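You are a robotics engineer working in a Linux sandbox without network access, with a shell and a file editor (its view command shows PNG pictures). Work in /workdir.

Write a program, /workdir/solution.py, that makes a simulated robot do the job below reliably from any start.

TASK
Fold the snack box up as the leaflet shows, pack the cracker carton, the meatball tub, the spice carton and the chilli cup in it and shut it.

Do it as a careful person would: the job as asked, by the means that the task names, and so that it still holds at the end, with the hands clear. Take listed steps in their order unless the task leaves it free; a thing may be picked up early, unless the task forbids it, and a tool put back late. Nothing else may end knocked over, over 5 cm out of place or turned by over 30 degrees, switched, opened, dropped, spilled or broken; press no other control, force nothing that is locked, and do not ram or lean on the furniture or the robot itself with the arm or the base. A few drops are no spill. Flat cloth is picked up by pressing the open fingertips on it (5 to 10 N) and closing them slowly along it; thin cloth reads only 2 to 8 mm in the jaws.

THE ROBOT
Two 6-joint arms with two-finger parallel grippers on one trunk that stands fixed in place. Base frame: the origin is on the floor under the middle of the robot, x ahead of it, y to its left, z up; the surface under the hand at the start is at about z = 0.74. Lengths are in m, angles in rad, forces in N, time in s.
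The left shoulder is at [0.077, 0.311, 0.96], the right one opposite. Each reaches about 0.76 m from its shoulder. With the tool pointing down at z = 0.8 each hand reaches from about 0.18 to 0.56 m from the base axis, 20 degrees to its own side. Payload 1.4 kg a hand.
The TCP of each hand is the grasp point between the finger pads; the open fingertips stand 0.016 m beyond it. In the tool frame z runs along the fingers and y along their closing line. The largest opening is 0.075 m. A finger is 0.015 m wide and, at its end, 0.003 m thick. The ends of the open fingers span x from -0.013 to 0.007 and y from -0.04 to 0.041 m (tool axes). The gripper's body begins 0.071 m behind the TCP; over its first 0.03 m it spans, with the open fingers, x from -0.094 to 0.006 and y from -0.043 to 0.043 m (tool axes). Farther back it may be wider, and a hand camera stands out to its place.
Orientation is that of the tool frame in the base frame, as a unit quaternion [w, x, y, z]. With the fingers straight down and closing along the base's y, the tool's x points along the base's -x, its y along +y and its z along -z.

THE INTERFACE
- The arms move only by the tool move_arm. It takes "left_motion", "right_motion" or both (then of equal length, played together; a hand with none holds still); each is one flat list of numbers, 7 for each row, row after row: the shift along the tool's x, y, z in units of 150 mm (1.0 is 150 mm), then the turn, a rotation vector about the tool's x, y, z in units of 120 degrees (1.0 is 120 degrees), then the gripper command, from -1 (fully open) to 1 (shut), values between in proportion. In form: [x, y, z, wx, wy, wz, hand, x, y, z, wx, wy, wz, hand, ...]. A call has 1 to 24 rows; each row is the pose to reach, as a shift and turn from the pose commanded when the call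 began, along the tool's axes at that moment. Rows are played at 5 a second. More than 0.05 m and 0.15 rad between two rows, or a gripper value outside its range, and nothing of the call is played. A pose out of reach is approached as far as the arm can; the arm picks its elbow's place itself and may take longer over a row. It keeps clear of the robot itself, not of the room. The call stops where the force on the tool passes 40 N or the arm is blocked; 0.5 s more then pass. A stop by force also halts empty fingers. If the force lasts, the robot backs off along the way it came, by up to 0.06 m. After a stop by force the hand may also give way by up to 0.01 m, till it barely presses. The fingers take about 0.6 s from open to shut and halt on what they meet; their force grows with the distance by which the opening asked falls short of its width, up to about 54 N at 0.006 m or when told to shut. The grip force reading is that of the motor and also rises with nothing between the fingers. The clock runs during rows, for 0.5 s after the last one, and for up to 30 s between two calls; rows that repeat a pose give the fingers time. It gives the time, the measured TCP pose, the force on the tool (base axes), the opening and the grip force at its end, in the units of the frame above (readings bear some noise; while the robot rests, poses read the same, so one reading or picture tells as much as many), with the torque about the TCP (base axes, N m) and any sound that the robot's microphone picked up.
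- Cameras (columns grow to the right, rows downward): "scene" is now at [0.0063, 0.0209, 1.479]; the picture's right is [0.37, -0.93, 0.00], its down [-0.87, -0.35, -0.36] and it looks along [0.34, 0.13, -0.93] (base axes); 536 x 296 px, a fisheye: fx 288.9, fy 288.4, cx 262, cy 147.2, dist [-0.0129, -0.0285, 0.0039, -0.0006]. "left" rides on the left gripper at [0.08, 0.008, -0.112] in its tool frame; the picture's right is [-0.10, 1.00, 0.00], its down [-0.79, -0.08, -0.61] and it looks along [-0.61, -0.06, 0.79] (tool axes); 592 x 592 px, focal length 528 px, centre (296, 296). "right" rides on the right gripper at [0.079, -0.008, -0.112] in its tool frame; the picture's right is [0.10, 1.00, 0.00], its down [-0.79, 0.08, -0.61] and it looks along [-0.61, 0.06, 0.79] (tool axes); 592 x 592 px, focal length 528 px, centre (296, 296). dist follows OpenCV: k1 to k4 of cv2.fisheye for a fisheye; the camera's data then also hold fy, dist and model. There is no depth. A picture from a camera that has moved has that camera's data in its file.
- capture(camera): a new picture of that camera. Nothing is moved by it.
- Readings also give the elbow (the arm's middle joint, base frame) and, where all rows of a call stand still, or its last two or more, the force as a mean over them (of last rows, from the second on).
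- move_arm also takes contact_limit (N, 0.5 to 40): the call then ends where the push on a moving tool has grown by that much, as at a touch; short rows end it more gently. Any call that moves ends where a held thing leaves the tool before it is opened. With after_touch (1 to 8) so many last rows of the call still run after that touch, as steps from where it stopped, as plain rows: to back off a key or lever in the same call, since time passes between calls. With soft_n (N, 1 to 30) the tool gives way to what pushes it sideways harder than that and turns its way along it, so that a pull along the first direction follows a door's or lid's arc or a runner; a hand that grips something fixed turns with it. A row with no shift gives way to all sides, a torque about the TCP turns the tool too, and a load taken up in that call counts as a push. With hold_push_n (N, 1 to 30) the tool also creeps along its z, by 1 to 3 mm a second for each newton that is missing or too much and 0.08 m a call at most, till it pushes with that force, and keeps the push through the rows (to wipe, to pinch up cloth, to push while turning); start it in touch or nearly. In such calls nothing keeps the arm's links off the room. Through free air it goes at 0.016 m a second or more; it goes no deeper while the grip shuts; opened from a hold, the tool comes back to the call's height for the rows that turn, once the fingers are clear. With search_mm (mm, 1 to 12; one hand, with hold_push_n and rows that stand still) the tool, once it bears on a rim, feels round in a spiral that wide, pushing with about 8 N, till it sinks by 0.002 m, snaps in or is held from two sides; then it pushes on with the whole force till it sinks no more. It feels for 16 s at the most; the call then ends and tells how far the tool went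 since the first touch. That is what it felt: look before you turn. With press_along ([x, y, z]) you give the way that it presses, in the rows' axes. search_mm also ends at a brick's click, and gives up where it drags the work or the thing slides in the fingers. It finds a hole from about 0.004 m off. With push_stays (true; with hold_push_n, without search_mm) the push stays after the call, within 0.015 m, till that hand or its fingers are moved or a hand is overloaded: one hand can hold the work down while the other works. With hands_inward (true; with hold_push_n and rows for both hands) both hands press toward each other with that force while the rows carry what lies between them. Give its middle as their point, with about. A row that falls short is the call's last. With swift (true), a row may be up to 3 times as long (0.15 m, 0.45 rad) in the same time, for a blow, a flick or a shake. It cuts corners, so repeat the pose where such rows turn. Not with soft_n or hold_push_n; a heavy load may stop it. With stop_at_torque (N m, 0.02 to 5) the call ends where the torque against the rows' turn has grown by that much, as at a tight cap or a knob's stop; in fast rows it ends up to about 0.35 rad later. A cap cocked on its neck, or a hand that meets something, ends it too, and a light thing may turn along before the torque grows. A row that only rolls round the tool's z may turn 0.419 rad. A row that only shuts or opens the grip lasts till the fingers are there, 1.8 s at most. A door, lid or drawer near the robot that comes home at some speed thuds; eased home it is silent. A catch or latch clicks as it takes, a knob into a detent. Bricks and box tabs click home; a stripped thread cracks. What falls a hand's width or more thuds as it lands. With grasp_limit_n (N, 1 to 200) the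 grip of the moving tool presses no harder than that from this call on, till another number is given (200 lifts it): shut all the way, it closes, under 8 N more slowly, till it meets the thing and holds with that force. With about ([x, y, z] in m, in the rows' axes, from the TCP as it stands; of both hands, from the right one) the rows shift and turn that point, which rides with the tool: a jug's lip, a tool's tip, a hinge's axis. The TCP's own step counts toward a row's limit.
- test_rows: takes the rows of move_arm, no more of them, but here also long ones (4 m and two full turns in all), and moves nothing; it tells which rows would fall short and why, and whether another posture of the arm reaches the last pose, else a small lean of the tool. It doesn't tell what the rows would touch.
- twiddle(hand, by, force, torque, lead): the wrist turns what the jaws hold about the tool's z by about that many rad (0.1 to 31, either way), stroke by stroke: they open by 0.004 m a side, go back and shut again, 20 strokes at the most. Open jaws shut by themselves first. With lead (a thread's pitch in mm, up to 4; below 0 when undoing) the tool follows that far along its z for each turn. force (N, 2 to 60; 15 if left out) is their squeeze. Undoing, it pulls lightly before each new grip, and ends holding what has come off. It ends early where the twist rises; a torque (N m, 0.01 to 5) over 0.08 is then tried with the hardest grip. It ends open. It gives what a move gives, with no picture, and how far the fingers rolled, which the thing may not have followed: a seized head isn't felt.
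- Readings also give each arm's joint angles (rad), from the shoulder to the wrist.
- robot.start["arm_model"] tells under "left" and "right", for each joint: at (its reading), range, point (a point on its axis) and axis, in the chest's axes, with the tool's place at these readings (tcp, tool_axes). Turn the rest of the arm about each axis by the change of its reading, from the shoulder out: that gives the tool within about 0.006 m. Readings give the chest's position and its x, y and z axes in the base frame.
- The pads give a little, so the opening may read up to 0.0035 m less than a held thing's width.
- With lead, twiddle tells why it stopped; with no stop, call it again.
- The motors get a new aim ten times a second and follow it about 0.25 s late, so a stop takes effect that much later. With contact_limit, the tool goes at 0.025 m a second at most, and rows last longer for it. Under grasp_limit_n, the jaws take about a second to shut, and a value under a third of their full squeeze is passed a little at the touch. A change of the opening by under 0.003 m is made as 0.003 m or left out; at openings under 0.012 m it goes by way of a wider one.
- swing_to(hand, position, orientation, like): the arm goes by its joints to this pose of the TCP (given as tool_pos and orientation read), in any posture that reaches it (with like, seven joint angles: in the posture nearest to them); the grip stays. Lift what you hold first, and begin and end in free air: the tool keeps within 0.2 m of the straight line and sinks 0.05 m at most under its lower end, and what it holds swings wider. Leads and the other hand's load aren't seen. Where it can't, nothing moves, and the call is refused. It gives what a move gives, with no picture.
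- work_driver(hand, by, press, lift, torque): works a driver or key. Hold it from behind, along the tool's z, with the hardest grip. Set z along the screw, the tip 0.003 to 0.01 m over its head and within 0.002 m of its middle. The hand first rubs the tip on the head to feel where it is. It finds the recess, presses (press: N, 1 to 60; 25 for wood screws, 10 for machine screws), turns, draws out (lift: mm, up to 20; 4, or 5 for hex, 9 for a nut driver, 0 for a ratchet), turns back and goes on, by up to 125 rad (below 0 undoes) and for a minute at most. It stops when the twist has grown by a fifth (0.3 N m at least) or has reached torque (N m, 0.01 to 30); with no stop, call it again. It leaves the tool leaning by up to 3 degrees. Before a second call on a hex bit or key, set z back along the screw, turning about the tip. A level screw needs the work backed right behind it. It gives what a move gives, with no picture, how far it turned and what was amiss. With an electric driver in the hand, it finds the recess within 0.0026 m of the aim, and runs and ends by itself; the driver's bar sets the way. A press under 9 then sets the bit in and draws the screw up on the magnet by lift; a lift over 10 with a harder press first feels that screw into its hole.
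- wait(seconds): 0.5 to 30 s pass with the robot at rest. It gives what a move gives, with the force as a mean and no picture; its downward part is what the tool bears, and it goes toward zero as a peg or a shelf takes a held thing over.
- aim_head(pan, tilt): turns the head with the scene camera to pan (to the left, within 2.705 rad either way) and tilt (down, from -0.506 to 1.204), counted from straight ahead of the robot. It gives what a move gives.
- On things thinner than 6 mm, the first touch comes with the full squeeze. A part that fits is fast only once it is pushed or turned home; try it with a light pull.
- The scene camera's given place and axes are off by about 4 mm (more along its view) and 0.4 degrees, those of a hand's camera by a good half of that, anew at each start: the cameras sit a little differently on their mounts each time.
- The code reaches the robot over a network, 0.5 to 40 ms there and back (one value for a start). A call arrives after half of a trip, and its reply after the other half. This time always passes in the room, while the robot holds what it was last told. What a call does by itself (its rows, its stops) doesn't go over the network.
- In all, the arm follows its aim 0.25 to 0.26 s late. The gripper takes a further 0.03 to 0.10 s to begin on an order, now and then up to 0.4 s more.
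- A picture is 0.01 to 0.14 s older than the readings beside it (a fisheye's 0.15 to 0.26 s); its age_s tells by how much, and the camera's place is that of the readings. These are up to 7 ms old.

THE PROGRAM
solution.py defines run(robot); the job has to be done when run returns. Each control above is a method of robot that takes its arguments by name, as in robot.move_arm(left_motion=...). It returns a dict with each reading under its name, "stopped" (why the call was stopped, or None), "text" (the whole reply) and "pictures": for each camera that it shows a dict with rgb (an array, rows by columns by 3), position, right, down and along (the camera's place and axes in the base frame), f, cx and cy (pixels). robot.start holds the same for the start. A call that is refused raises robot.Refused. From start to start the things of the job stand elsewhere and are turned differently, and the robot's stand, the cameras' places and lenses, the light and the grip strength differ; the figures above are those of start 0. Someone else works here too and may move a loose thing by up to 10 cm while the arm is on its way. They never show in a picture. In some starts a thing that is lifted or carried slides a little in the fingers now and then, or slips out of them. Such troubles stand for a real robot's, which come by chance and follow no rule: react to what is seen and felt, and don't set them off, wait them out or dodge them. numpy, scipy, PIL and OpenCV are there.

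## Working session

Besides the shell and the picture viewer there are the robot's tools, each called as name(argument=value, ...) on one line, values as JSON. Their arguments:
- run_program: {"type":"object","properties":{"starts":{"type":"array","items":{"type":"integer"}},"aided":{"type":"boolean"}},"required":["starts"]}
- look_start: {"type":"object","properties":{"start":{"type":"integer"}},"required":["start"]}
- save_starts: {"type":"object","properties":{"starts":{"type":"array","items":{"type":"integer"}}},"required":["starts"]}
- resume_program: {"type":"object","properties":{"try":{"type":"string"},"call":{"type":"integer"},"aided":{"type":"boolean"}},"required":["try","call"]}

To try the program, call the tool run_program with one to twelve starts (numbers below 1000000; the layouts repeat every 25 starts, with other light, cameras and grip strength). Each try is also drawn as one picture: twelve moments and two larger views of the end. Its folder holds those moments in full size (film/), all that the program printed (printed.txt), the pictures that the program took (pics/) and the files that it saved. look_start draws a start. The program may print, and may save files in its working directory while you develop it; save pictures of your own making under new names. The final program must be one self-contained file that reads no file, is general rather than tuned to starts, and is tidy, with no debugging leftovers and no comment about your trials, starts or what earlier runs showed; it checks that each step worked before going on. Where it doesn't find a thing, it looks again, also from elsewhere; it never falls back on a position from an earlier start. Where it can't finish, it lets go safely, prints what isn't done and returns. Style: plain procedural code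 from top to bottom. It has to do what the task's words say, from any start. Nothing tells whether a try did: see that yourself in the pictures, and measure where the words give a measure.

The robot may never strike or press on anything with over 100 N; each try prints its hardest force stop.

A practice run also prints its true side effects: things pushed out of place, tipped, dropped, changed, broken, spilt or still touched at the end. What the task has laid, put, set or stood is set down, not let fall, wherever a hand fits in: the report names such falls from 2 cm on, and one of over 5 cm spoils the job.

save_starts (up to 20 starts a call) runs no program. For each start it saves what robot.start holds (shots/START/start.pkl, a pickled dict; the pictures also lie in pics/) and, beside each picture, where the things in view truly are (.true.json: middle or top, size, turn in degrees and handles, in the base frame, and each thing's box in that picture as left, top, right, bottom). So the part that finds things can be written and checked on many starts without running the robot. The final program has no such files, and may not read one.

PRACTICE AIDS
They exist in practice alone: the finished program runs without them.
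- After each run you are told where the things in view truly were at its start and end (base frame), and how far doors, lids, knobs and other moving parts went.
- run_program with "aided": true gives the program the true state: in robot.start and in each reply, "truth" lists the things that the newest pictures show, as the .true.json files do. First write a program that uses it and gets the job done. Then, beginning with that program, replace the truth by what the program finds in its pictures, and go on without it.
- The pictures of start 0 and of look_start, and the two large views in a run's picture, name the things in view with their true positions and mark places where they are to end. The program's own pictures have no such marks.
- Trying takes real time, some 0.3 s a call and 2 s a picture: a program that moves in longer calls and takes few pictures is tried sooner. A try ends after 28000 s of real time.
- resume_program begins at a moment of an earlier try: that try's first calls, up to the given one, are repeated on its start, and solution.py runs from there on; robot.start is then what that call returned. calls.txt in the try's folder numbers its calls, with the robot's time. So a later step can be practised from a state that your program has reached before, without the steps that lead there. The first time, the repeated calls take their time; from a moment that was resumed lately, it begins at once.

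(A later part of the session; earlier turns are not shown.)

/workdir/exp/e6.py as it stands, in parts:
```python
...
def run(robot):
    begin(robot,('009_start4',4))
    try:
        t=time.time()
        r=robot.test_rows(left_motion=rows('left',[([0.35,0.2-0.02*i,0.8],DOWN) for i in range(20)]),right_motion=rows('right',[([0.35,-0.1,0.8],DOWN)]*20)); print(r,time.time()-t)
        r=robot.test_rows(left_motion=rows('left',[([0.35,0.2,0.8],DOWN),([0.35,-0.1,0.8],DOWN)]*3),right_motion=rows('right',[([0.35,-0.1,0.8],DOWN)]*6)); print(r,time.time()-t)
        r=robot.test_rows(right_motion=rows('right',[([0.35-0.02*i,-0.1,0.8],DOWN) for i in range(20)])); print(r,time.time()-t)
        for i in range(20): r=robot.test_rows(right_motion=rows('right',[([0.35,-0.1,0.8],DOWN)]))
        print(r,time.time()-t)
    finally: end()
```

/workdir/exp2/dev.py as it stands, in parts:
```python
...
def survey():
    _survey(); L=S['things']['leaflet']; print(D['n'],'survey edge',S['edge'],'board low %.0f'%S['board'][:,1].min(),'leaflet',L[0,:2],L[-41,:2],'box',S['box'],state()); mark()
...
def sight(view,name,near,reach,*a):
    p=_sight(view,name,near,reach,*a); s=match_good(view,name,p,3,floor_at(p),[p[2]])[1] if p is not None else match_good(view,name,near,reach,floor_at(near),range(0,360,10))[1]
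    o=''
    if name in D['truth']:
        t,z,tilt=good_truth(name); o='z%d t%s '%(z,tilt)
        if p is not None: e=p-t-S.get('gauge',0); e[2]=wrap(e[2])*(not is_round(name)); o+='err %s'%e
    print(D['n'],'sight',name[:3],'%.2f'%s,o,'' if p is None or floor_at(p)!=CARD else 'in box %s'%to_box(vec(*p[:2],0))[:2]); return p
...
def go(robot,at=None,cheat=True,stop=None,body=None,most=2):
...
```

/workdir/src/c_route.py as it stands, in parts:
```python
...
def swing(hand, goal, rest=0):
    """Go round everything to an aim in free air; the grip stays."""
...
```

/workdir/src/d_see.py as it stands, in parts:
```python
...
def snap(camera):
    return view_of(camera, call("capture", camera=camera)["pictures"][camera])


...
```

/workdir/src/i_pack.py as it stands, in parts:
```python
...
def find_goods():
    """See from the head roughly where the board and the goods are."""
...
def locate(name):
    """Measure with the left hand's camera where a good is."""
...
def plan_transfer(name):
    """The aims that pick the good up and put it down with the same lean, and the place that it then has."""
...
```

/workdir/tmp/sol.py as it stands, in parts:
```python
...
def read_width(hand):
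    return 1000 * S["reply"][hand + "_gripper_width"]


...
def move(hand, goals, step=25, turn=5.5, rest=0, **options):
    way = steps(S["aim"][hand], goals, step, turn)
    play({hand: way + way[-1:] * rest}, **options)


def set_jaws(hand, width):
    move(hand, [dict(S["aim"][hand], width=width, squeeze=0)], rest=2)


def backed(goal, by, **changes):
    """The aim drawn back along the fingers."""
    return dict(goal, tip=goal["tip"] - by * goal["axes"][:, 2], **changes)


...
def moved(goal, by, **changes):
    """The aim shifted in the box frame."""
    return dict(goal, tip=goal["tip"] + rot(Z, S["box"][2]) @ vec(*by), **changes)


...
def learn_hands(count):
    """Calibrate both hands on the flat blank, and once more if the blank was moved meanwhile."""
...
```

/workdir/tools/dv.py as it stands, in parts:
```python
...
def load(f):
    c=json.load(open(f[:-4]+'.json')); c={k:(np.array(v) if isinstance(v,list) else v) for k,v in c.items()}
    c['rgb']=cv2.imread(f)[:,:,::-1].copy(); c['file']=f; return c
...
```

```bash
cd /workdir; for s in 60 53 62; do echo == $s; grep -v "cal \|survey\|sight" runs/115_start$s/log.txt | cut -c1-330; done
```

```text
== 60
cracker carton span 66
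 A3 64.0(5.2) 64.3(5.4) 64.3(6.1) 64.0(5.5) 64.0(6.5) 64.0(5.1) 64.0(6.3) 64.0(6.1) 64.0(5.3) 64.0(5.3) 64.0(6.2) 64.0(5.2) 64.0(5.3) 64.0(5.2) 
 A4 64.0(5.7) 64.0(5.4) 64.0(5.5) 64.0(6.1) 64.3(5.7) 64.0(6.4) 64.3(5.8) 64.3(6.3) 64.3(6.2) 64.3(5.2) 64.0(5.7) 64.3(5.8) 64.3(5.3) 64.0(5.8) 
 A5 64.0(5.4) 64.0(5.6) 64.3(5.8) 64.0(5.3) 64.0(5.2) 64.0(5.4) 64.0(5.3) 63.7(7.8) 63.7(7.7) 64.0(5.7) 64.0(5.6) 64.0(6.5) 64.3(5.8) 64.0(5.6) 
 A6 64.0(5.6) 64.3(5.8) 64.0(6.3) 64.0(5.4) 64.0(5.5) 64.0(5.7) 64.0(5.9) 64.0(5.2) 64.0(5.5) 64.0(5.2) 64.0(5.5) 64.3(5.3) 64.0(5.9) 64.0(4.9) 
 lift 64.3(5.1) 64.3(5.4) (array([ 389., -222.,  175.]), 66, 1) 64.3(5.1) (array([699., 209., -81.]), 18, 1)
meatball tub span 56
 A3 55.4(6.5) 55.1(6.2) 55.1(7.1) 55.1(6.7) 
 A4 55.1(6.4) 55.1(6.5) 54.8(7.7) 54.8(7.2) 
 A5 54.8(6.7) 54.8(6.9) 54.8(6.6) 54.8(6.7) 
 A6 54.5(10.1) 54.8(6.4) 54.5(10.3) 54.8(6.8) 
 lift 54.8(6.1) 54.8(6.9) (array([ 466., -216.,  165.]), 72, 0) 54.8(7.3) (array([469., 235., -86.]), 21, 0)
spice carton span 52
 A3 51.0(7.2) 51.0(7.2) 51.0(7.2) 51.0(6.8) 
 A4 51.0(7.1) 51.6(3.1) 51.0(7.0) 51.0(6.7) 
 A5 51.6(3.6) 51.0(6.1) 51.0(6.7) 51.6(3.1) 
 A6 51.0(7.0) 50.8(9.1) 51.0(10.2) 51.0(6.6) 
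 lift 51.6(2.7) 51.6(2.4) (array([ 477., -155.,  178.]), 70, 1) 51.6(3.4) (array([599., 252., -80.]), 20, 1)
chilli cup span 44
 A3 43.2(2.8) 42.9(5.8) 42.9(6.8) 42.9(6.6) 
 A4 42.9(6.4) 42.9(6.0) 42.9(6.0) 42.9(6.2) 
 A5 42.9(6.9) 42.9(6.4) 42.9(6.2) 42.9(6.7) 
 A6 42.9(6.8) 42.7(10.2) 42.9(6.8) 42.7(9.7) 
 lift 42.4(6.1) 42.7(6.3) (array([ 397., -136.,  134.]), 73, 1) 42.7(5.6) (array([545., 167., -79.]), 20, 1)
END 318 t=663 real 805s  box 435 -170 y-5 z0 t0
== 53
meatball tub span 56
 A3 55.3(5.9) 55.3(5.8) 55.3(5.8) 55.3(6.5) 
 A4 55.3(6.4) 55.6(2.4) 55.5(3.9) 55.3(5.5) 
 A5 55.3(6.2) 55.3(5.9) 55.3(5.4) 55.1(6.0) 
 A6 55.3(6.0) 55.1(8.6) 55.3(6.4) 55.0(9.5) 
 lift 55.5(2.7) 55.5(2.4) (array([ 387., -202., -165.]), 70, 0) 55.5(2.8) (array([ 388.,  231., -101.]), 17, 1)
spice carton span 52
 A3 51.3(5.7) 51.7(2.3) 51.3(7.0) 51.3(6.3) 
 A4 51.3(5.9) 51.3(6.7) 51.3(6.0) 51.3(5.8) 
 A5 51.3(6.7) 51.3(6.8) 51.2(9.0) 51.3(6.9) 
 A6 51.3(8.0) 51.2(9.8) 51.3(6.4) 51.2(8.5) 
 lift 51.7(2.5) 51.7(2.5) (array([ 388., -142., -177.]), 70, 1) 51.7(2.9) (array([522., 208., -98.]), 22, 0)
chilli cup span 44
 A3 43.2(2.6) 43.0(5.4) 42.9(6.1) 43.0(5.8) 
 A4 42.9(6.1) 42.8(6.0) 43.0(5.8) 43.0(5.9) 
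 A5 43.0(6.2) 43.0(5.4) 43.0(5.8) 43.0(6.1) 
 A6 43.0(5.8) 42.9(5.8) 42.8(9.2) 43.0(5.5) 
 lift 43.0(5.5) 43.0(6.0) (array([ 311., -140., -151.]), 70, 0) 43.0(5.5) (array([ 445.,  145., -101.]), 19, 0)
END 191 t=398 real 450s  box 348 -163 y3 z0 t0
== 62
cracker carton span 44
 A3 
  >> 46  heard: crack
38.6(5.1) 38.4(7.1) 38.4(5.8) 38.4(5.7) 38.6(5.4) 38.6(6.2) 38.6(5.5) 38.6(6.2) 38.9(2.6) 38.1(7.1) 38.4(6.0) 38.4(5.7) 38.4(6.1) 38.6(6.3) 
 A4 38.4(7.1) 38.4(6.6) 38.4(6.1) 38.4(7.0) 38.9(2.7) 38.1(7.3) 38.4(6.8) 38.4(6.0) 38.4(5.7) 38.6(5.9) 38.6(5.7) 38.9(2.6) 38.1(7.4) 38.4(6.3) 
 A5 38.4(5.7) 38.4(6.4) 38.6(6.2) 38.6(6.0) 38.6(5.7) 38.6(5.8) 38.6(5.6) 38.6(5.2) 38.1(5.8) 38.1(5.3) 38.1(5.5) 38.1(5.1) 37.5(6.0) 37.5(5.5) 
 A6 37.0(10.3) 37.0(9.5) 37.8(4.1) 37.8(4.5) 37.5(5.6) 37.5(5.1) 37.5(6.1) 37.5(6.3) 37.5(5.6) 37.5(5.7) 37.5(5.4) 37.5(6.0) 37.5(5.3) 37.5(5.9) 
 lift 37.5(5.4) 37.5(5.4) (array([ 344., -149.,   88.]), 70, 0) 37.5(5.2) (array([384., 242., 101.]), 21, 1)
meatball tub span 56
 A3 55.4(6.7) 55.2(7.4) 55.7(2.0) 55.4(4.2) 
 A4 55.2(7.0) 55.2(6.7) 55.2(7.3) 55.2(7.0) 
 A5 54.9(7.6) 54.9(7.1) 54.9(7.2) 54.6(9.7) 
 A6 54.9(6.6) 54.6(6.5) 54.6(7.2) 54.6(7.0) 
 lift 54.6(6.2) 54.6(6.3) (array([ 419., -146.,  -22.]), 68, 1) 54.6(6.2) (array([597., 233., 108.]), 25, 0)
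spice carton span 36
 A3 35.6(6.9) 35.8(1.8) 35.6(4.5) 35.6(5.5) 
 A4 35.6(5.4) 35.6(5.8) 35.3(7.7) 35.3(7.7) 
 A5 35.3(7.5) 35.3(7.3) 35.3(6.8) 35.3(7.4) 
 A6 35.0(11.1) 35.3(7.3) 35.3(7.3) 35.3(8.0) 
 lift 35.3(7.0) 35.3(7.6) (array([426., -88.,  88.]), 73, 1) 35.3(7.7) (array([470., 207., 101.]), 21, 1)
chilli cup span 44
 A3 43.4(6.4) 43.4(7.0) 43.7(1.9) 43.4(4.5) 
 A4 43.1(6.3) 43.4(6.4) 43.1(7.8) 43.1(7.1) 
 A5 43.1(6.4) 43.1(6.0) 43.1(7.0) 43.1(8.9) 
 A6 43.1(7.0) 43.1(10.6) 43.1(7.4) 42.8(10.3) 
 lift 43.1(7.3) 43.1(7.3) (array([349., -78., 111.]), 69, 1) 43.1(7.5) (array([517., 295., 106.]), 22, 1)
END 320 t=667 real 793s  box 384 -107 y-3 z0 t0
```

```bash
cd /workdir && cat > tmp/g2.py <<'EOF'
import pickle,sys,numpy as np
np.set_printoptions(precision=3,suppress=True,linewidth=200)
for run,a,b in (('115_start62',41,49),('115_start60',40,48)):
    L=pickle.load(open('runs/%s/log.pkl'%run,'rb'))
    for e in L[a-1:b]:
        A=e['args']; m=np.array(A.get('left_motion',[])).reshape(-1,7)
        t=e['truth'].get('cracker carton',{})
        print(e['n'],e['name'],e.get('time_s'),'w',e.get('left_gripper_width'),'f',e.get('left_grasp_force'),'lim',A.get('grasp_limit_n'),'rows',len(m),'grip',np.unique(m[:,6].round(3)) if len(m) else '',e.get('left_tool_pos'),e.get('left_wrist_force'),t.get('centre'),t.get('yaw'))
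    print()
EOF
python3 tmp/g2.py; grep sight runs/115_start62/log.txt | head -3
```

```text
41 capture None w None f None lim None rows 0 grip  None None [0.383, 0.253, 0.761] 102.0
42 move_arm 107.1 w 0.0619 f 0.1 lim None rows 3 grip [-0.653] [0.3519, 0.2523, 0.9196] [-3.2, 0.1, -1.1] [0.383, 0.253, 0.761] 102.0
43 move_arm 111.7 w 0.0619 f 0.0 lim None rows 20 grip [-0.653] [0.372, 0.2921, 0.8209] [0.1, -0.2, 0.8] [0.383, 0.253, 0.761] 102.0
44 capture None w None f None lim None rows 0 grip  None None [0.383, 0.253, 0.761] 102.0
45 move_arm 114.7 w 0.0619 f 0.1 lim None rows 8 grip [-0.653] [0.3801, 0.2601, 0.773] [-0.5, -0.3, 1.0] [0.383, 0.253, 0.761] 102.0
46 move_arm 118.2 w 0.0386 f 5.1 lim 3 rows 10 grip [1.] [0.3805, 0.2595, 0.7723] [2.0, 1.7, 0.0] [0.383, 0.253, 0.761] 102.0
47 move_arm 119.5 w 0.0619 f 0.1 lim None rows 4 grip [-0.653] [0.3796, 0.2597, 0.7719] [2.0, 1.9, -1.5] [0.383, 0.253, 0.761] 102.0
48 move_arm 122.6 w 0.0384 f 7.1 lim 3 rows 10 grip [1.] [0.3785, 0.2587, 0.7724] [-1.1, 0.1, -1.1] [0.381, 0.252, 0.761] 102.0
49 move_arm 123.9 w 0.0622 f 0.1 lim None rows 4 grip [-0.653] [0.3797, 0.2597, 0.7729] [-2.8, -0.8, 1.2] [0.381, 0.252, 0.761] 102.0

40 move_arm 108.7 w 0.0751 f 0.1 lim None rows 3 grip [-1.] [0.5904, 0.2319, 0.8963] [2.1, -1.4, 1.0] [0.682, 0.206, 0.761] -81.0
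41 move_arm 112.3 w 0.0751 f 0.2 lim None rows 15 grip [-1.] [0.643, 0.2017, 0.8145] [0.1, 0.6, 1.3] [0.682, 0.206, 0.761] -81.0
42 capture None w None f None lim None rows 0 grip  None None [0.682, 0.206, 0.761] -81.0
43 move_arm 115.2 w 0.0751 f 0.1 lim None rows 8 grip [-1.] [0.6788, 0.2068, 0.7686] [-0.2, -0.4, 1.7] [0.682, 0.206, 0.761] -81.0
44 move_arm 117.8 w 0.064 f 5.2 lim 3 rows 10 grip [1.] [0.6812, 0.204, 0.7706] [-1.6, 0.1, 0.7] [0.683, 0.207, 0.761] -81.0
45 move_arm 119.1 w 0.0751 f 0.1 lim None rows 4 grip [-1.] [0.6784, 0.206, 0.7684] [-0.5, -0.2, 0.6] [0.683, 0.207, 0.761] -81.0
46 move_arm 121.7 w 0.0643 f 5.4 lim 3 rows 10 grip [1.] [0.6805, 0.2041, 0.7697] [-4.6, 0.7, 1.1] [0.683, 0.207, 0.761] -81.0
47 move_arm 123.0 w 0.0751 f 0.1 lim None rows 4 grip [-1.] [0.6773, 0.2073, 0.7659] [3.5, -0.6, -0.6] [0.683, 0.207, 0.761] -81.0
48 move_arm 125.6 w 0.0643 f 6.1 lim 3 rows 10 grip [1.] [0.6769, 0.2033, 0.7654] [2.9, -0.8, 0.2] [0.684, 0.207, 0.761] -82.0

41 sight cra 0.76 z9 t0 err [-0.4 -0.7 -0.3] 
44 sight cra 0.73 z9 t0 err [ 1.2 -2.3  1.2] 
172 sight mea 0.77 z9 t0 err [ 1.4 -0.9 -0. ] 
```

```bash
cd /workdir && cat > exp2/grip.py <<'EOF'
import dev
from dev import *
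def body():
    g=dev
    g.survey(); g.learn_hands(6); g.find_goods()
    name='cracker carton'
    for block in range(6):
        g.locate(name)
        pick, put, packed = plan_transfer(name)
        span, place, closing = pick["width"], S["goods"][name], pick["axes"][:, 1]
        wide=min(OPEN, span + 18)
        set_jaws("left", wide)
        swing("left", moved(backed(pick, 50), 12 * Z, width=wide), rest=3)
        seen = g.sight(snap("left"), name, place, 20, 0.4)
        if seen is None: continue
        pick["tip"] += closing * (closing[:2] @ (seen - place)[:2])
        move("left", [moved(pick, z * Z, width=wide) for z in (30, 0)], step=10, rest=1, grasp_limit_n=5)
        mode=('off','race')[block%2]
        print(mode,span,end=' ')
        for i in range(24):
            here=moved(pick,closing*(mode=='off')*(-1)**i*(wide-span)/5)
            move("left", [dict(here,width=wide,squeeze=0)], rest=1, **({'grasp_limit_n':50} if mode=='race' else {}))
            move("left", [dict(here,squeeze=span)], rest=9, **({'grasp_limit_n':5} if mode=='race' else {}))
            print('%.1f(%.0f)'%(read_width("left"),S['reply']['left_grasp_force']),end=' ')
            move("left", [dict(here,width=wide,squeeze=0)], rest=3)
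        print()
        move("left", [moved(pick, 70 * Z, width=wide)], step=14)
def run(robot): dev.go(robot,body=body,cheat=False)
EOF
```

```text
(no output)
```

run_program(starts=[60,62,55], aided=true)

```text
start 60: the program ran to its end; ended at 898 s after 511 calls; force stops 0; side effects: none; picture: runs/116_start60/film.png
truly, at the start (base frame, m): snack box middle [0.435, -0.17, 0.741], turned 175.0 degrees; cracker carton middle [0.682, 0.206, 0.761], turned -81.0 degrees; meatball tub middle [0.47, 0.232, 0.762], turned -81.0 degrees; spice carton middle [0.598, 0.253, 0.76], turned -81.0 degrees; chilli cup middle [0.547, 0.168, 0.761], turned -81.0 degrees; snack box right front ear middle [0.329, -0.053, 0.741], turned to -0.0 degrees (shut 90.0, open 0.0); snack box right side middle [0.319, -0.16, 0.741], turned to 0.0 degrees (shut 90.0, open 0.0); snack box front wall middle [0.444, -0.065, 0.741], turned to -0.0 degrees (shut 90.0, open 0.0); snack box wall top middle [0.447, -0.037, 0.741], turned to -0.0 degrees (shut 90.0, open 0.0); snack box inner wall middle [0.449, -0.009, 0.741], turned to 0.0 degrees (shut 90.0, open 0.0); snack box right back ear middle [0.309, -0.265, 0.741], turned to 0.0 degrees (shut 90.0, open 0.0); snack box back wall middle [0.425, -0.276, 0.741], turned to -0.0 degrees (shut 90.0, open 0.0); snack box left front ear middle [0.56, -0.074, 0.741], turned to -0.0 degrees (shut 90.0, open 0.0); snack box right lid wing middle [0.31, -0.37, 0.741], turned to 0.0 degrees (shut 90.0, open 0.0); snack box left side middle [0.55, -0.181, 0.741], turned to 0.0 degrees (shut 90.0, open 0.0); snack box lid middle [0.415, -0.377, 0.741], turned to 0.0 degrees (shut 90.0, open 0.0)
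truly, at the end (base frame, m): snack box middle [0.435, -0.17, 0.741], turned 175.0 degrees; cracker carton middle [0.7, 0.213, 0.761], turned -81.0 degrees; snack box inside top [0.434, -0.172, 0.743], turned 175.0 degrees; meatball tub middle [0.471, 0.232, 0.762], turned -81.0 degrees; spice carton middle [0.599, 0.253, 0.76], turned -81.0 degrees; chilli cup middle [0.547, 0.168, 0.761], turned -81.0 degrees; goods board middle [0.575, 0.213, 0.746], turned -81.0 degrees; snack box left front ear middle [0.56, -0.074, 0.741], turned to -0.0 degrees (shut 90.0, open 0.0); snack box inner wall middle [0.449, -0.009, 0.741], turned to 0.0 degrees (shut 90.0, open 0.0); snack box lid flap middle [0.406, -0.473, 0.741], turned to 0.0 degrees (shut 90.0, open 0.0); snack box right lid wing middle [0.31, -0.37, 0.741], turned to 0.0 degrees (shut 90.0, open 0.0); snack box wall top middle [0.447, -0.037, 0.741], turned to -0.0 degrees (shut 90.0, open 0.0); snack box front wall middle [0.444, -0.065, 0.741], turned to -0.0 degrees (shut 90.0, open 0.0); snack box lid middle [0.415, -0.377, 0.741], turned to 0.0 degrees (shut 90.0, open 0.0); snack box leaflet middle [0.796, -0.174, 0.873], turned -80.0 degrees; snack box left side middle [0.55, -0.181, 0.741], turned to 0.0 degrees (shut 90.0, open 0.0)
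truly, parts that move: snack box right front ear turns from 90 (shut) to 0 (open) degrees: -0 at the start, -0 to -0 on the way, -0 at the end; snack box right side turns from 90 (shut) to 0 (open) degrees: 0 at the start, 0 to 0 on the way, 0 at the end; snack box front wall turns from 90 (shut) to 0 (open) degrees: -0 at the start, -0 to -0 on the way, -0 at the end; snack box wall top turns from 90 (shut) to 0 (open) degrees: -0 at the start, -0 to -0 on the way, -0 at the end; snack box inner wall turns from 90 (shut) to 0 (open) degrees: 0 at the start, 0 to 0 on the way, 0 at the end; snack box right back ear turns from 90 (shut) to 0 (open) degrees: 0 at the start, 0 to 0 on the way, 0 at the end; snack box back wall turns from 90 (shut) to 0 (open) degrees: -0 at the start, -0 to -0 on the way, -0 at the end; snack box left front ear turns from 90 (shut) to 0 (open) degrees: -0 at the start, -0 to -0 on the way, -0 at the end

start 62: the program ran to its end; ended at 916 s after 522 calls; force stops 0; side effects: snack crackers broken; picture: runs/116_start62/film.png
truly, at the start (base frame, m): snack box middle [0.384, -0.107, 0.741], turned 177.0 degrees; cracker carton middle [0.383, 0.253, 0.761], turned 102.0 degrees; snack box inside top [0.384, -0.109, 0.743], turned 177.0 degrees; meatball tub middle [0.596, 0.238, 0.762], turned 102.0 degrees; spice carton middle [0.469, 0.211, 0.76], turned 102.0 degrees; chilli cup middle [0.517, 0.298, 0.761], turned 102.0 degrees; snack box right side middle [0.268, -0.101, 0.741], turned to 0.0 degrees (shut 90.0, open 0.0); snack box front wall middle [0.39, -0.001, 0.741], turned to -0.0 degrees (shut 90.0, open 0.0); snack box right front ear middle [0.274, 0.006, 0.741], turned to -0.0 degrees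 (shut 90.0, open 0.0); snack box wall top middle [0.392, 0.027, 0.741], turned to -0.0 degrees (shut 90.0, open 0.0); snack box back wall middle [0.379, -0.213, 0.741], turned to -0.0 degrees (shut 90.0, open 0.0); snack box right back ear middle [0.263, -0.207, 0.741], turned to 0.0 degrees (shut 90.0, open 0.0); snack box inner wall middle [0.393, 0.054, 0.741], turned to 0.0 degrees (shut 90.0, open 0.0); snack box left side middle [0.5, -0.113, 0.741], turned to 0.0 degrees (shut 90.0, open 0.0); goods board middle [0.491, 0.251, 0.746], turned 102.0 degrees; snack box left front ear middle [0.506, -0.006, 0.741], turned to -0.0 degrees (shut 90.0, open 0.0)
truly, at the end (base frame, m): snack box middle [0.384, -0.107, 0.741], turned 177.0 degrees; cracker carton middle [0.383, 0.193, 0.761], turned 102.0 degrees; snack box inside top [0.384, -0.109, 0.743], turned 177.0 degrees; meatball tub middle [0.596, 0.238, 0.762], turned 102.0 degrees; spice carton middle [0.469, 0.211, 0.76], turned 102.0 degrees; goods board middle [0.491, 0.251, 0.746], turned 102.0 degrees; snack box inner wall middle [0.393, 0.054, 0.741], turned to 0.0 degrees (shut 90.0, open 0.0); snack box wall top middle [0.392, 0.027, 0.741], turned to -0.0 degrees (shut 90.0, open 0.0); snack box front wall middle [0.39, -0.001, 0.741], turned to -0.0 degrees (shut 90.0, open 0.0); snack box right front ear middle [0.274, 0.006, 0.741], turned to -0.0 degrees (shut 90.0, open 0.0); snack box left front ear middle [0.506, -0.006, 0.741], turned to -0.0 degrees (shut 90.0, open 0.0); snack box right side middle [0.268, -0.101, 0.741], turned to 0.0 degrees (shut 90.0, open 0.0); snack box left side middle [0.5, -0.113, 0.741], turned to 0.0 degrees (shut 90.0, open 0.0); snack box lid flap middle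 [0.368, -0.411, 0.741], turned to 0.0 degrees (shut 90.0, open 0.0); snack box right lid wing middle [0.267, -0.312, 0.741], turned to 0.0 degrees (shut 90.0, open 0.0); snack box lid middle [0.373, -0.314, 0.741], turned to 0.0 degrees (shut 90.0, open 0.0)
truly, parts that move: snack box right side turns from 90 (shut) to 0 (open) degrees: 0 at the start, 0 to 0 on the way, 0 at the end; snack box front wall turns from 90 (shut) to 0 (open) degrees: -0 at the start, -0 to -0 on the way, -0 at the end; snack box right front ear turns from 90 (shut) to 0 (open) degrees: -0 at the start, -0 to -0 on the way, -0 at the end; snack box wall top turns from 90 (shut) to 0 (open) degrees: -0 at the start, -0 to -0 on the way, -0 at the end; snack box back wall turns from 90 (shut) to 0 (open) degrees: -0 at the start, -0 to -0 on the way, -0 at the end; snack box right back ear turns from 90 (shut) to 0 (open) degrees: 0 at the start, 0 to 0 on the way, 0 at the end; snack box inner wall turns from 90 (shut) to 0 (open) degrees: 0 at the start, 0 to 0 on the way, 0 at the end; snack box left side turns from 90 (shut) to 0 (open) degrees: 0 at the start, 0 to 0 on the way, 0 at the end

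start 55: the program ran to its end; ended at 893 s after 519 calls; force stops 0; side effects: snack crackers broken; picture: runs/116_start55/film.png
truly, at the start (base frame, m): snack box middle [0.527, -0.183, 0.741], turned 151.0 degrees; cracker carton middle [0.509, 0.14, 0.761], turned 173.0 degrees; meatball tub middle [0.593, 0.336, 0.762], turned 173.0 degrees; spice carton middle [0.578, 0.207, 0.76], turned 173.0 degrees; chilli cup middle [0.511, 0.281, 0.761], turned 173.0 degrees; snack box right side middle [0.426, -0.127, 0.741], turned to 0.0 degrees (shut 90.0, open 0.0); snack box right back ear middle [0.375, -0.219, 0.741], turned to 0.0 degrees (shut 90.0, open 0.0); snack box right front ear middle [0.478, -0.033, 0.741], turned to -0.0 degrees (shut 90.0, open 0.0); goods board middle [0.547, 0.241, 0.746], turned 173.0 degrees; snack box right lid wing middle [0.333, -0.316, 0.741], turned to 0.0 degrees (shut 90.0, open 0.0); snack box back wall middle [0.476, -0.276, 0.741], turned to -0.0 degrees (shut 90.0, open 0.0); snack box front wall middle [0.579, -0.09, 0.741], turned to -0.0 degrees (shut 90.0, open 0.0); snack box wall top middle [0.592, -0.065, 0.741], turned to -0.0 degrees (shut 90.0, open 0.0); snack box lid middle [0.427, -0.364, 0.741], turned to 0.0 degrees (shut 90.0, open 0.0); snack box inner wall middle [0.606, -0.041, 0.741], turned to 0.0 degrees (shut 90.0, open 0.0)
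truly, at the end (base frame, m): snack box middle [0.527, -0.183, 0.741], turned 151.0 degrees; cracker carton middle [0.532, 0.124, 0.761], turned 174.0 degrees; snack box inside top [0.527, -0.184, 0.743], turned 151.0 degrees; meatball tub middle [0.592, 0.333, 0.762], turned 173.0 degrees; spice carton middle [0.577, 0.205, 0.76], turned 173.0 degrees; chilli cup middle [0.511, 0.278, 0.761], turned 173.0 degrees; goods board middle [0.546, 0.237, 0.746], turned 173.0 degrees; snack box right front ear middle [0.478, -0.033, 0.741], turned to -0.0 degrees (shut 90.0, open 0.0); snack box inner wall middle [0.606, -0.041, 0.741], turned to 0.0 degrees (shut 90.0, open 0.0); snack box wall top middle [0.592, -0.065, 0.741], turned to -0.0 degrees (shut 90.0, open 0.0); snack box front wall middle [0.579, -0.09, 0.741], turned to -0.0 degrees (shut 90.0, open 0.0); snack box right side middle [0.426, -0.127, 0.741], turned to 0.0 degrees (shut 90.0, open 0.0); snack box left front ear middle [0.681, -0.145, 0.741], turned to -0.0 degrees (shut 90.0, open 0.0); snack box lid flap middle [0.38, -0.449, 0.741], turned to 0.0 degrees (shut 90.0, open 0.0); snack box right back ear middle [0.375, -0.219, 0.741], turned to 0.0 degrees (shut 90.0, open 0.0); snack box left side middle [0.629, -0.239, 0.741], turned to 0.0 degrees (shut 90.0, open 0.0)
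truly, parts that move: snack box right side turns from 90 (shut) to 0 (open) degrees: 0 at the start, 0 to 0 on the way, 0 at the end; snack box right back ear turns from 90 (shut) to 0 (open) degrees: 0 at the start, 0 to 0 on the way, 0 at the end; snack box right front ear turns from 90 (shut) to 0 (open) degrees: -0 at the start, -0 to -0 on the way, -0 at the end; snack box right lid wing turns from 90 (shut) to 0 (open) degrees: 0 at the start, 0 to 0 on the way, 0 at the end; snack box back wall turns from 90 (shut) to 0 (open) degrees: -0 at the start, -0 to -0 on the way, -0 at the end; snack box front wall turns from 90 (shut) to 0 (open) degrees: -0 at the start, -0 to -0 on the way, -0 at the end; snack box wall top turns from 90 (shut) to 0 (open) degrees: -0 at the start, -0 to -0 on the way, -0 at the end; snack box lid turns from 90 (shut) to 0 (open) degrees: 0 at the start, 0 to 0 on the way, 0 at the end
```

```bash
cd /workdir; for s in 60 62 55; do echo == $s; grep -v "cal \|survey\|sight" runs/116_start$s/log.txt | cut -c1-330; done
```

```text
== 60
off 66 64.3(5) 64.3(6) 64.3(6) 64.0(6) 64.3(7) 64.0(6) 64.3(5) 64.0(6) 64.0(6) 64.0(6) 64.3(6) 64.3(7) 64.3(6) 64.3(6) 64.0(6) 64.0(6) 64.0(6) 64.3(6) 64.3(6) 64.0(6) 64.3(6) 64.0(6) 64.3(6) 64.3(6) 
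race 66 64.0(6) 64.3(5) 64.3(6) 64.0(6) 64.0(6) 64.0(6) 64.0(4) 64.0(5) 64.0(5) 63.7(8) 63.7(8) 63.7(9) 63.7(8) 63.7(8) 64.0(6) 64.0(6) 63.7(8) 63.7(8) 63.7(8) 64.0(5) 63.7(8) 63.7(8) 63.7(8) 63.7(9) 
off 66 64.0(7) 64.0(6) 64.3(7) 64.3(5) 64.0(6) 64.0(6) 64.3(5) 64.3(5) 64.3(5) 64.3(6) 64.3(5) 64.0(5) 64.0(6) 64.0(5) 64.3(6) 64.3(5) 64.0(6) 64.3(6) 64.3(5) 64.3(6) 64.0(6) 64.3(6) 64.0(6) 64.3(6) 
race 66 64.0(5) 64.0(6) 64.0(6) 64.0(6) 64.0(6) 64.0(6) 64.0(5) 64.3(6) 64.3(5) 64.0(5) 64.0(6) 64.0(6) 64.3(6) 64.3(5) 64.3(6) 64.3(6) 64.0(6) 64.0(6) 64.3(6) 64.3(6) 64.3(6) 64.3(5) 64.3(6) 64.3(6) 
off 66 64.0(6) 64.0(5) 64.0(6) 64.3(5) 64.0(6) 64.0(5) 64.0(6) 64.3(5) 64.3(6) 64.0(5) 64.3(6) 64.0(5) 64.0(6) 64.3(5) 64.3(6) 64.0(6) 64.0(6) 64.0(6) 64.0(6) 64.0(5) 64.3(6) 64.0(6) 64.0(6) 64.0(6) 
race 66 64.0(5) 64.3(5) 64.3(6) 64.0(6) 64.0(6) 64.0(6) 64.0(6) 64.0(6) 64.3(5) 64.0(6) 64.0(5) 64.3(5) 64.3(6) 64.0(6) 64.0(5) 64.0(6) 64.0(6) 64.0(6) 64.3(5) 64.0(5) 64.3(6) 64.3(6) 64.0(5) 64.3(5) 
END 511 t=898 real 1146s  box 435 -170 y-5 z0 t0
== 62
off 44 
  >> 47  heard: crack
38.1(18) 38.4(8) 38.6(7) 38.1(6) 38.1(6) 38.1(5) 37.5(7) 37.8(6) 37.8(6) 37.8(6) 37.8(6) 37.8(6) 37.8(6) 37.2(6) 37.2(8) 37.8(4) 37.0(6) 37.0(6) 37.5(3) 36.7(6) 36.7(8) 37.2(3) 35.8(3) 36.4(7) 
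race 44 36.7(5) 36.4(7) 36.1(10) 36.1(9) 36.1(10) 36.4(7) 36.4(6) 36.1(9) 36.1(7) 36.1(9) 36.1(7) 35.8(9) 36.1(7) 36.1(6) 36.4(5) 36.4(5) 35.8(8) 35.8(10) 36.1(7) 36.1(5) 36.1(5) 36.1(6) 35.8(9) 35.8(10) 
off 44 35.8(7) 35.8(9) 35.8(7) 35.8(9) 35.8(7) 35.8(9) 35.3(9) 35.6(6) 35.6(6) 35.3(9) 35.6(7) 35.6(6) 35.6(5) 35.3(8) 35.6(7) 35.6(6) 35.3(10) 36.1(4) 35.3(8) 35.6(6) 35.3(9) 35.6(7) 35.3(9) 36.1(4) 
race 44 35.3(8) 35.6(7) 35.6(6) 35.3(9) 35.8(4) 35.8(4) 35.3(8) 35.6(7) 35.6(6) 35.3(10) 35.3(7) 35.6(6) 35.3(9) 35.3(7) 35.6(7) 35.3(10) 35.3(7) 35.6(6) 35.3(9) 35.3(8) 35.6(6) 35.3(9) 35.6(7) 35.6(6) 
off 44 35.6(6) 35.3(9) 35.8(4) 35.3(8) 35.6(7) 35.3(7) 35.6(6) 35.6(6) 35.6(6) 35.6(6) 35.3(8) 35.8(4) 35.3(8) 35.6(6) 35.6(6) 35.3(9) 35.3(7) 35.6(6) 35.3(10) 35.6(6) 35.6(7) 35.6(6) 35.8(5) 35.3(9) 
race 44 35.0(10) 35.3(8) 35.3(7) 35.6(6) 35.6(6) 35.6(6) 35.0(9) 35.8(4) 35.8(5) 35.6(5) 35.3(9) 35.8(4) 35.3(8) 35.3(6) 35.6(6) 35.6(6) 35.8(4) 35.3(9) 35.3(6) 35.6(6) 35.3(8) 35.3(7) 35.6(6) 35.6(6) 
END 522 t=916 real 1085s  box 384 -107 y-3 z0 t0
== 55
off 44 
  >> 46  heard: crack
38.4(15) 37.2(22) 36.7(9) 37.6(4) 36.9(8) 37.6(4) 37.4(5) 36.7(6) 36.4(8) 36.4(10) 36.2(9) 36.2(9) 36.6(7) 36.6(7) 36.4(9) 36.4(10) 36.6(7) 36.4(9) 36.6(7) 36.6(9) 36.6(7) 36.4(9) 36.4(10) 36.4(9) 
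race 44 37.1(4) 36.4(9) 36.6(7) 36.4(9) 36.2(9) 36.2(10) 36.0(7) 35.9(10) 36.0(8) 36.2(6) 36.2(7) 36.2(6) 36.2(6) 35.9(9) 35.9(10) 36.0(8) 35.9(9) 35.9(10) 35.5(8) 35.5(7) 35.7(6) 35.9(6) 35.4(9) 35.5(7) 
off 44 35.7(6) 35.4(9) 36.0(4) 36.0(5) 35.5(9) 35.5(7) 35.4(9) 36.0(4) 35.5(8) 36.2(4) 36.0(5) 35.9(5) 35.9(6) 35.4(9) 36.0(4) 35.5(8) 36.0(3) 35.9(5) 35.9(5) 35.9(6) 35.4(9) 36.0(4) 35.5(8) 36.0(4) 
race 44 35.9(5) 35.5(9) 36.0(4) 35.5(8) 35.7(7) 35.4(9) 35.5(7) 35.4(9) 35.5(7) 35.4(10) 36.0(4) 35.9(5) 35.9(6) 35.5(8) 36.0(4) 35.5(8) 35.7(7) 35.7(7) 35.4(9) 35.5(7) 35.4(10) 35.5(7) 35.4(9) 36.0(4) 
off 44 35.5(7) 35.5(6) 35.2(9) 35.9(4) 35.4(8) 36.0(5) 35.4(8) 35.5(7) 35.5(6) 35.5(6) 35.2(9) 35.4(7) 35.5(6) 35.5(6) 35.4(10) 35.9(4) 35.4(8) 36.2(4) 35.9(5) 35.9(6) 35.4(9) 35.5(7) 35.5(6) 35.5(6) 
race 44 35.5(8) 36.0(3) 35.4(8) 36.0(4) 35.4(8) 35.5(7) 35.5(7) 35.2(9) 35.4(8) 35.5(7) 35.5(5) 35.2(9) 35.4(7) 35.5(7) 36.0(3) 35.9(4) 35.9(5) 35.4(9) 35.5(6) 35.5(6) 35.2(10) 35.4(7) 36.0(3) 35.4(8) 
END 519 t=893 real 1082s  box 527 -183 y-29 z0 t0
```

```bash
cd /workdir && python3 - <<'EOF'
s=open('exp2/grip.py').read()
s=s.replace("    name='cracker carton'\n    for block in range(6):\n","    for block in range(4):\n        name=('cracker carton','spice carton')[block%2]\n")
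s=s.replace("mode=('off','race')[block%2]","mode='off'").replace("squeeze=span)], rest=9","squeeze=4)], rest=9").replace("range(24)","range(20)")
open('exp2/grip.py','w').write(s)
EOF
```

```text
(no output)
```

run_program(starts=[60,62,55], aided=true)

```text
start 60: the program ran to its end; ended at 551 s after 306 calls; force stops 0; side effects: none; picture: runs/117_start60/film.png
truly, at the start (base frame, m): snack box middle [0.435, -0.17, 0.741], turned 175.0 degrees; cracker carton middle [0.682, 0.206, 0.761], turned -81.0 degrees; meatball tub middle [0.47, 0.232, 0.762], turned -81.0 degrees; spice carton middle [0.598, 0.253, 0.76], turned -81.0 degrees; chilli cup middle [0.547, 0.168, 0.761], turned -81.0 degrees; snack box right front ear middle [0.329, -0.053, 0.741], turned to -0.0 degrees (shut 90.0, open 0.0); snack box right side middle [0.319, -0.16, 0.741], turned to 0.0 degrees (shut 90.0, open 0.0); snack box front wall middle [0.444, -0.065, 0.741], turned to -0.0 degrees (shut 90.0, open 0.0); snack box wall top middle [0.447, -0.037, 0.741], turned to -0.0 degrees (shut 90.0, open 0.0); snack box inner wall middle [0.449, -0.009, 0.741], turned to 0.0 degrees (shut 90.0, open 0.0); snack box right back ear middle [0.309, -0.265, 0.741], turned to 0.0 degrees (shut 90.0, open 0.0); snack box back wall middle [0.425, -0.276, 0.741], turned to -0.0 degrees (shut 90.0, open 0.0); snack box left front ear middle [0.56, -0.074, 0.741], turned to -0.0 degrees (shut 90.0, open 0.0); snack box right lid wing middle [0.31, -0.37, 0.741], turned to 0.0 degrees (shut 90.0, open 0.0); snack box left side middle [0.55, -0.181, 0.741], turned to 0.0 degrees (shut 90.0, open 0.0); snack box lid middle [0.415, -0.377, 0.741], turned to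 0.0 degrees (shut 90.0, open 0.0)
truly, at the end (base frame, m): snack box middle [0.435, -0.17, 0.741], turned 175.0 degrees; cracker carton middle [0.7, 0.21, 0.761], turned -81.0 degrees; snack box inside top [0.434, -0.172, 0.743], turned 175.0 degrees; meatball tub middle [0.47, 0.232, 0.762], turned -81.0 degrees; spice carton middle [0.617, 0.251, 0.76], turned -81.0 degrees; chilli cup middle [0.547, 0.168, 0.761], turned -81.0 degrees; goods board middle [0.575, 0.213, 0.746], turned -81.0 degrees; snack box inner wall middle [0.449, -0.009, 0.741], turned to 0.0 degrees (shut 90.0, open 0.0); snack box wall top middle [0.447, -0.037, 0.741], turned to -0.0 degrees (shut 90.0, open 0.0); snack box left front ear middle [0.56, -0.074, 0.741], turned to -0.0 degrees (shut 90.0, open 0.0); snack box lid flap middle [0.406, -0.473, 0.741], turned to 0.0 degrees (shut 90.0, open 0.0); snack box right lid wing middle [0.31, -0.37, 0.741], turned to 0.0 degrees (shut 90.0, open 0.0); snack box front wall middle [0.444, -0.065, 0.741], turned to -0.0 degrees (shut 90.0, open 0.0); snack box lid middle [0.415, -0.377, 0.741], turned to 0.0 degrees (shut 90.0, open 0.0); snack box right front ear middle [0.329, -0.053, 0.741], turned to -0.0 degrees (shut 90.0, open 0.0); snack box right back ear middle [0.309, -0.265, 0.741], turned to 0.0 degrees (shut 90.0, open 0.0)
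truly, parts that move: snack box right front ear turns from 90 (shut) to 0 (open) degrees: -0 at the start, -0 to -0 on the way, -0 at the end; snack box right side turns from 90 (shut) to 0 (open) degrees: 0 at the start, 0 to 0 on the way, 0 at the end; snack box front wall turns from 90 (shut) to 0 (open) degrees: -0 at the start, -0 to -0 on the way, -0 at the end; snack box wall top turns from 90 (shut) to 0 (open) degrees: -0 at the start, -0 to -0 on the way, -0 at the end; snack box inner wall turns from 90 (shut) to 0 (open) degrees: 0 at the start, 0 to 0 on the way, 0 at the end; snack box right back ear turns from 90 (shut) to 0 (open) degrees: 0 at the start, 0 to 0 on the way, 0 at the end; snack box back wall turns from 90 (shut) to 0 (open) degrees: -0 at the start, -0 to -0 on the way, -0 at the end; snack box left front ear turns from 90 (shut) to 0 (open) degrees: -0 at the start, -0 to -0 on the way, -0 at the end

start 62: the program ran to its end; ended at 555 s after 312 calls; force stops 0; side effects: snack crackers broken; picture: runs/117_start62/film.png
truly, at the start (base frame, m): snack box middle [0.384, -0.107, 0.741], turned 177.0 degrees; cracker carton middle [0.383, 0.253, 0.761], turned 102.0 degrees; snack box inside top [0.384, -0.109, 0.743], turned 177.0 degrees; meatball tub middle [0.596, 0.238, 0.762], turned 102.0 degrees; spice carton middle [0.469, 0.211, 0.76], turned 102.0 degrees; chilli cup middle [0.517, 0.298, 0.761], turned 102.0 degrees; snack box right side middle [0.268, -0.101, 0.741], turned to 0.0 degrees (shut 90.0, open 0.0); snack box front wall middle [0.39, -0.001, 0.741], turned to -0.0 degrees (shut 90.0, open 0.0); snack box right front ear middle [0.274, 0.006, 0.741], turned to -0.0 degrees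 (shut 90.0, open 0.0); snack box wall top middle [0.392, 0.027, 0.741], turned to -0.0 degrees (shut 90.0, open 0.0); snack box back wall middle [0.379, -0.213, 0.741], turned to -0.0 degrees (shut 90.0, open 0.0); snack box right back ear middle [0.263, -0.207, 0.741], turned to 0.0 degrees (shut 90.0, open 0.0); snack box inner wall middle [0.393, 0.054, 0.741], turned to 0.0 degrees (shut 90.0, open 0.0); snack box left side middle [0.5, -0.113, 0.741], turned to 0.0 degrees (shut 90.0, open 0.0); goods board middle [0.491, 0.251, 0.746], turned 102.0 degrees; snack box left front ear middle [0.506, -0.006, 0.741], turned to -0.0 degrees (shut 90.0, open 0.0)
truly, at the end (base frame, m): snack box middle [0.384, -0.107, 0.741], turned 177.0 degrees; cracker carton middle [0.373, 0.247, 0.761], turned 102.0 degrees; snack box inside top [0.384, -0.109, 0.743], turned 177.0 degrees; meatball tub middle [0.596, 0.238, 0.762], turned 102.0 degrees; spice carton middle [0.463, 0.198, 0.76], turned 102.0 degrees; chilli cup middle [0.517, 0.298, 0.761], turned 102.0 degrees; goods board middle [0.491, 0.251, 0.746], turned 102.0 degrees; snack box inner wall middle [0.393, 0.054, 0.741], turned to 0.0 degrees (shut 90.0, open 0.0); snack box wall top middle [0.392, 0.027, 0.741], turned to -0.0 degrees (shut 90.0, open 0.0); snack box left front ear middle [0.506, -0.006, 0.741], turned to -0.0 degrees (shut 90.0, open 0.0); snack box front wall middle [0.39, -0.001, 0.741], turned to -0.0 degrees (shut 90.0, open 0.0); snack box right front ear middle [0.274, 0.006, 0.741], turned to -0.0 degrees (shut 90.0, open 0.0); snack box left side middle [0.5, -0.113, 0.741], turned to 0.0 degrees (shut 90.0, open 0.0); snack box lid flap middle [0.368, -0.411, 0.741], turned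 to 0.0 degrees (shut 90.0, open 0.0); snack box right side middle [0.268, -0.101, 0.741], turned to 0.0 degrees (shut 90.0, open 0.0); snack box right lid wing middle [0.267, -0.312, 0.741], turned to 0.0 degrees (shut 90.0, open 0.0)
truly, parts that move: snack box right side turns from 90 (shut) to 0 (open) degrees: 0 at the start, 0 to 0 on the way, 0 at the end; snack box front wall turns from 90 (shut) to 0 (open) degrees: -0 at the start, -0 to -0 on the way, -0 at the end; snack box right front ear turns from 90 (shut) to 0 (open) degrees: -0 at the start, -0 to -0 on the way, -0 at the end; snack box wall top turns from 90 (shut) to 0 (open) degrees: -0 at the start, -0 to -0 on the way, -0 at the end; snack box back wall turns from 90 (shut) to 0 (open) degrees: -0 at the start, -0 to -0 on the way, -0 at the end; snack box right back ear turns from 90 (shut) to 0 (open) degrees: 0 at the start, 0 to 0 on the way, 0 at the end; snack box inner wall turns from 90 (shut) to 0 (open) degrees: 0 at the start, 0 to 0 on the way, 0 at the end; snack box left side turns from 90 (shut) to 0 (open) degrees: 0 at the start, 0 to 0 on the way, 0 at the end

start 55: the program ran to its end; ended at 549 s after 309 calls; force stops 0; side effects: none; picture: runs/117_start55/film.png
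truly, at the start (base frame, m): snack box middle [0.527, -0.183, 0.741], turned 151.0 degrees; cracker carton middle [0.509, 0.14, 0.761], turned 173.0 degrees; meatball tub middle [0.593, 0.336, 0.762], turned 173.0 degrees; spice carton middle [0.578, 0.207, 0.76], turned 173.0 degrees; chilli cup middle [0.511, 0.281, 0.761], turned 173.0 degrees; snack box right side middle [0.426, -0.127, 0.741], turned to 0.0 degrees (shut 90.0, open 0.0); snack box right back ear middle [0.375, -0.219, 0.741], turned to 0.0 degrees (shut 90.0, open 0.0); snack box right front ear middle [0.478, -0.033, 0.741], turned to -0.0 degrees (shut 90.0, open 0.0); goods board middle [0.547, 0.241, 0.746], turned 173.0 degrees; snack box right lid wing middle [0.333, -0.316, 0.741], turned to 0.0 degrees (shut 90.0, open 0.0); snack box back wall middle [0.476, -0.276, 0.741], turned to -0.0 degrees (shut 90.0, open 0.0); snack box front wall middle [0.579, -0.09, 0.741], turned to -0.0 degrees (shut 90.0, open 0.0); snack box wall top middle [0.592, -0.065, 0.741], turned to -0.0 degrees (shut 90.0, open 0.0); snack box lid middle [0.427, -0.364, 0.741], turned to 0.0 degrees (shut 90.0, open 0.0); snack box inner wall middle [0.606, -0.041, 0.741], turned to 0.0 degrees (shut 90.0, open 0.0)
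truly, at the end (base frame, m): snack box middle [0.527, -0.183, 0.741], turned 151.0 degrees; cracker carton middle [0.512, 0.132, 0.761], turned 173.0 degrees; snack box inside top [0.527, -0.184, 0.743], turned 151.0 degrees; meatball tub middle [0.593, 0.336, 0.762], turned 173.0 degrees; spice carton middle [0.588, 0.196, 0.76], turned 174.0 degrees; chilli cup middle [0.511, 0.281, 0.761], turned 173.0 degrees; goods board middle [0.547, 0.241, 0.746], turned 173.0 degrees; snack box inner wall middle [0.606, -0.041, 0.741], turned to 0.0 degrees (shut 90.0, open 0.0); snack box right front ear middle [0.478, -0.033, 0.741], turned to -0.0 degrees (shut 90.0, open 0.0); snack box wall top middle [0.592, -0.065, 0.741], turned to -0.0 degrees (shut 90.0, open 0.0); snack box front wall middle [0.579, -0.09, 0.741], turned to -0.0 degrees (shut 90.0, open 0.0); snack box lid flap middle [0.38, -0.449, 0.741], turned to 0.0 degrees (shut 90.0, open 0.0); snack box right side middle [0.426, -0.127, 0.741], turned to 0.0 degrees (shut 90.0, open 0.0); snack box left front ear middle [0.681, -0.145, 0.741], turned to -0.0 degrees (shut 90.0, open 0.0); snack box right lid wing middle [0.333, -0.316, 0.741], turned to 0.0 degrees (shut 90.0, open 0.0); snack box lid middle [0.427, -0.364, 0.741], turned to 0.0 degrees (shut 90.0, open 0.0)
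truly, parts that move: snack box right side turns from 90 (shut) to 0 (open) degrees: 0 at the start, 0 to 0 on the way, 0 at the end; snack box right back ear turns from 90 (shut) to 0 (open) degrees: 0 at the start, 0 to 0 on the way, 0 at the end; snack box right front ear turns from 90 (shut) to 0 (open) degrees: -0 at the start, -0 to -0 on the way, -0 at the end; snack box right lid wing turns from 90 (shut) to 0 (open) degrees: 0 at the start, 0 to 0 on the way, 0 at the end; snack box back wall turns from 90 (shut) to 0 (open) degrees: -0 at the start, -0 to -0 on the way, -0 at the end; snack box front wall turns from 90 (shut) to 0 (open) degrees: -0 at the start, -0 to -0 on the way, -0 at the end; snack box wall top turns from 90 (shut) to 0 (open) degrees: -0 at the start, -0 to -0 on the way, -0 at the end; snack box lid turns from 90 (shut) to 0 (open) degrees: 0 at the start, 0 to 0 on the way, 0 at the end
```

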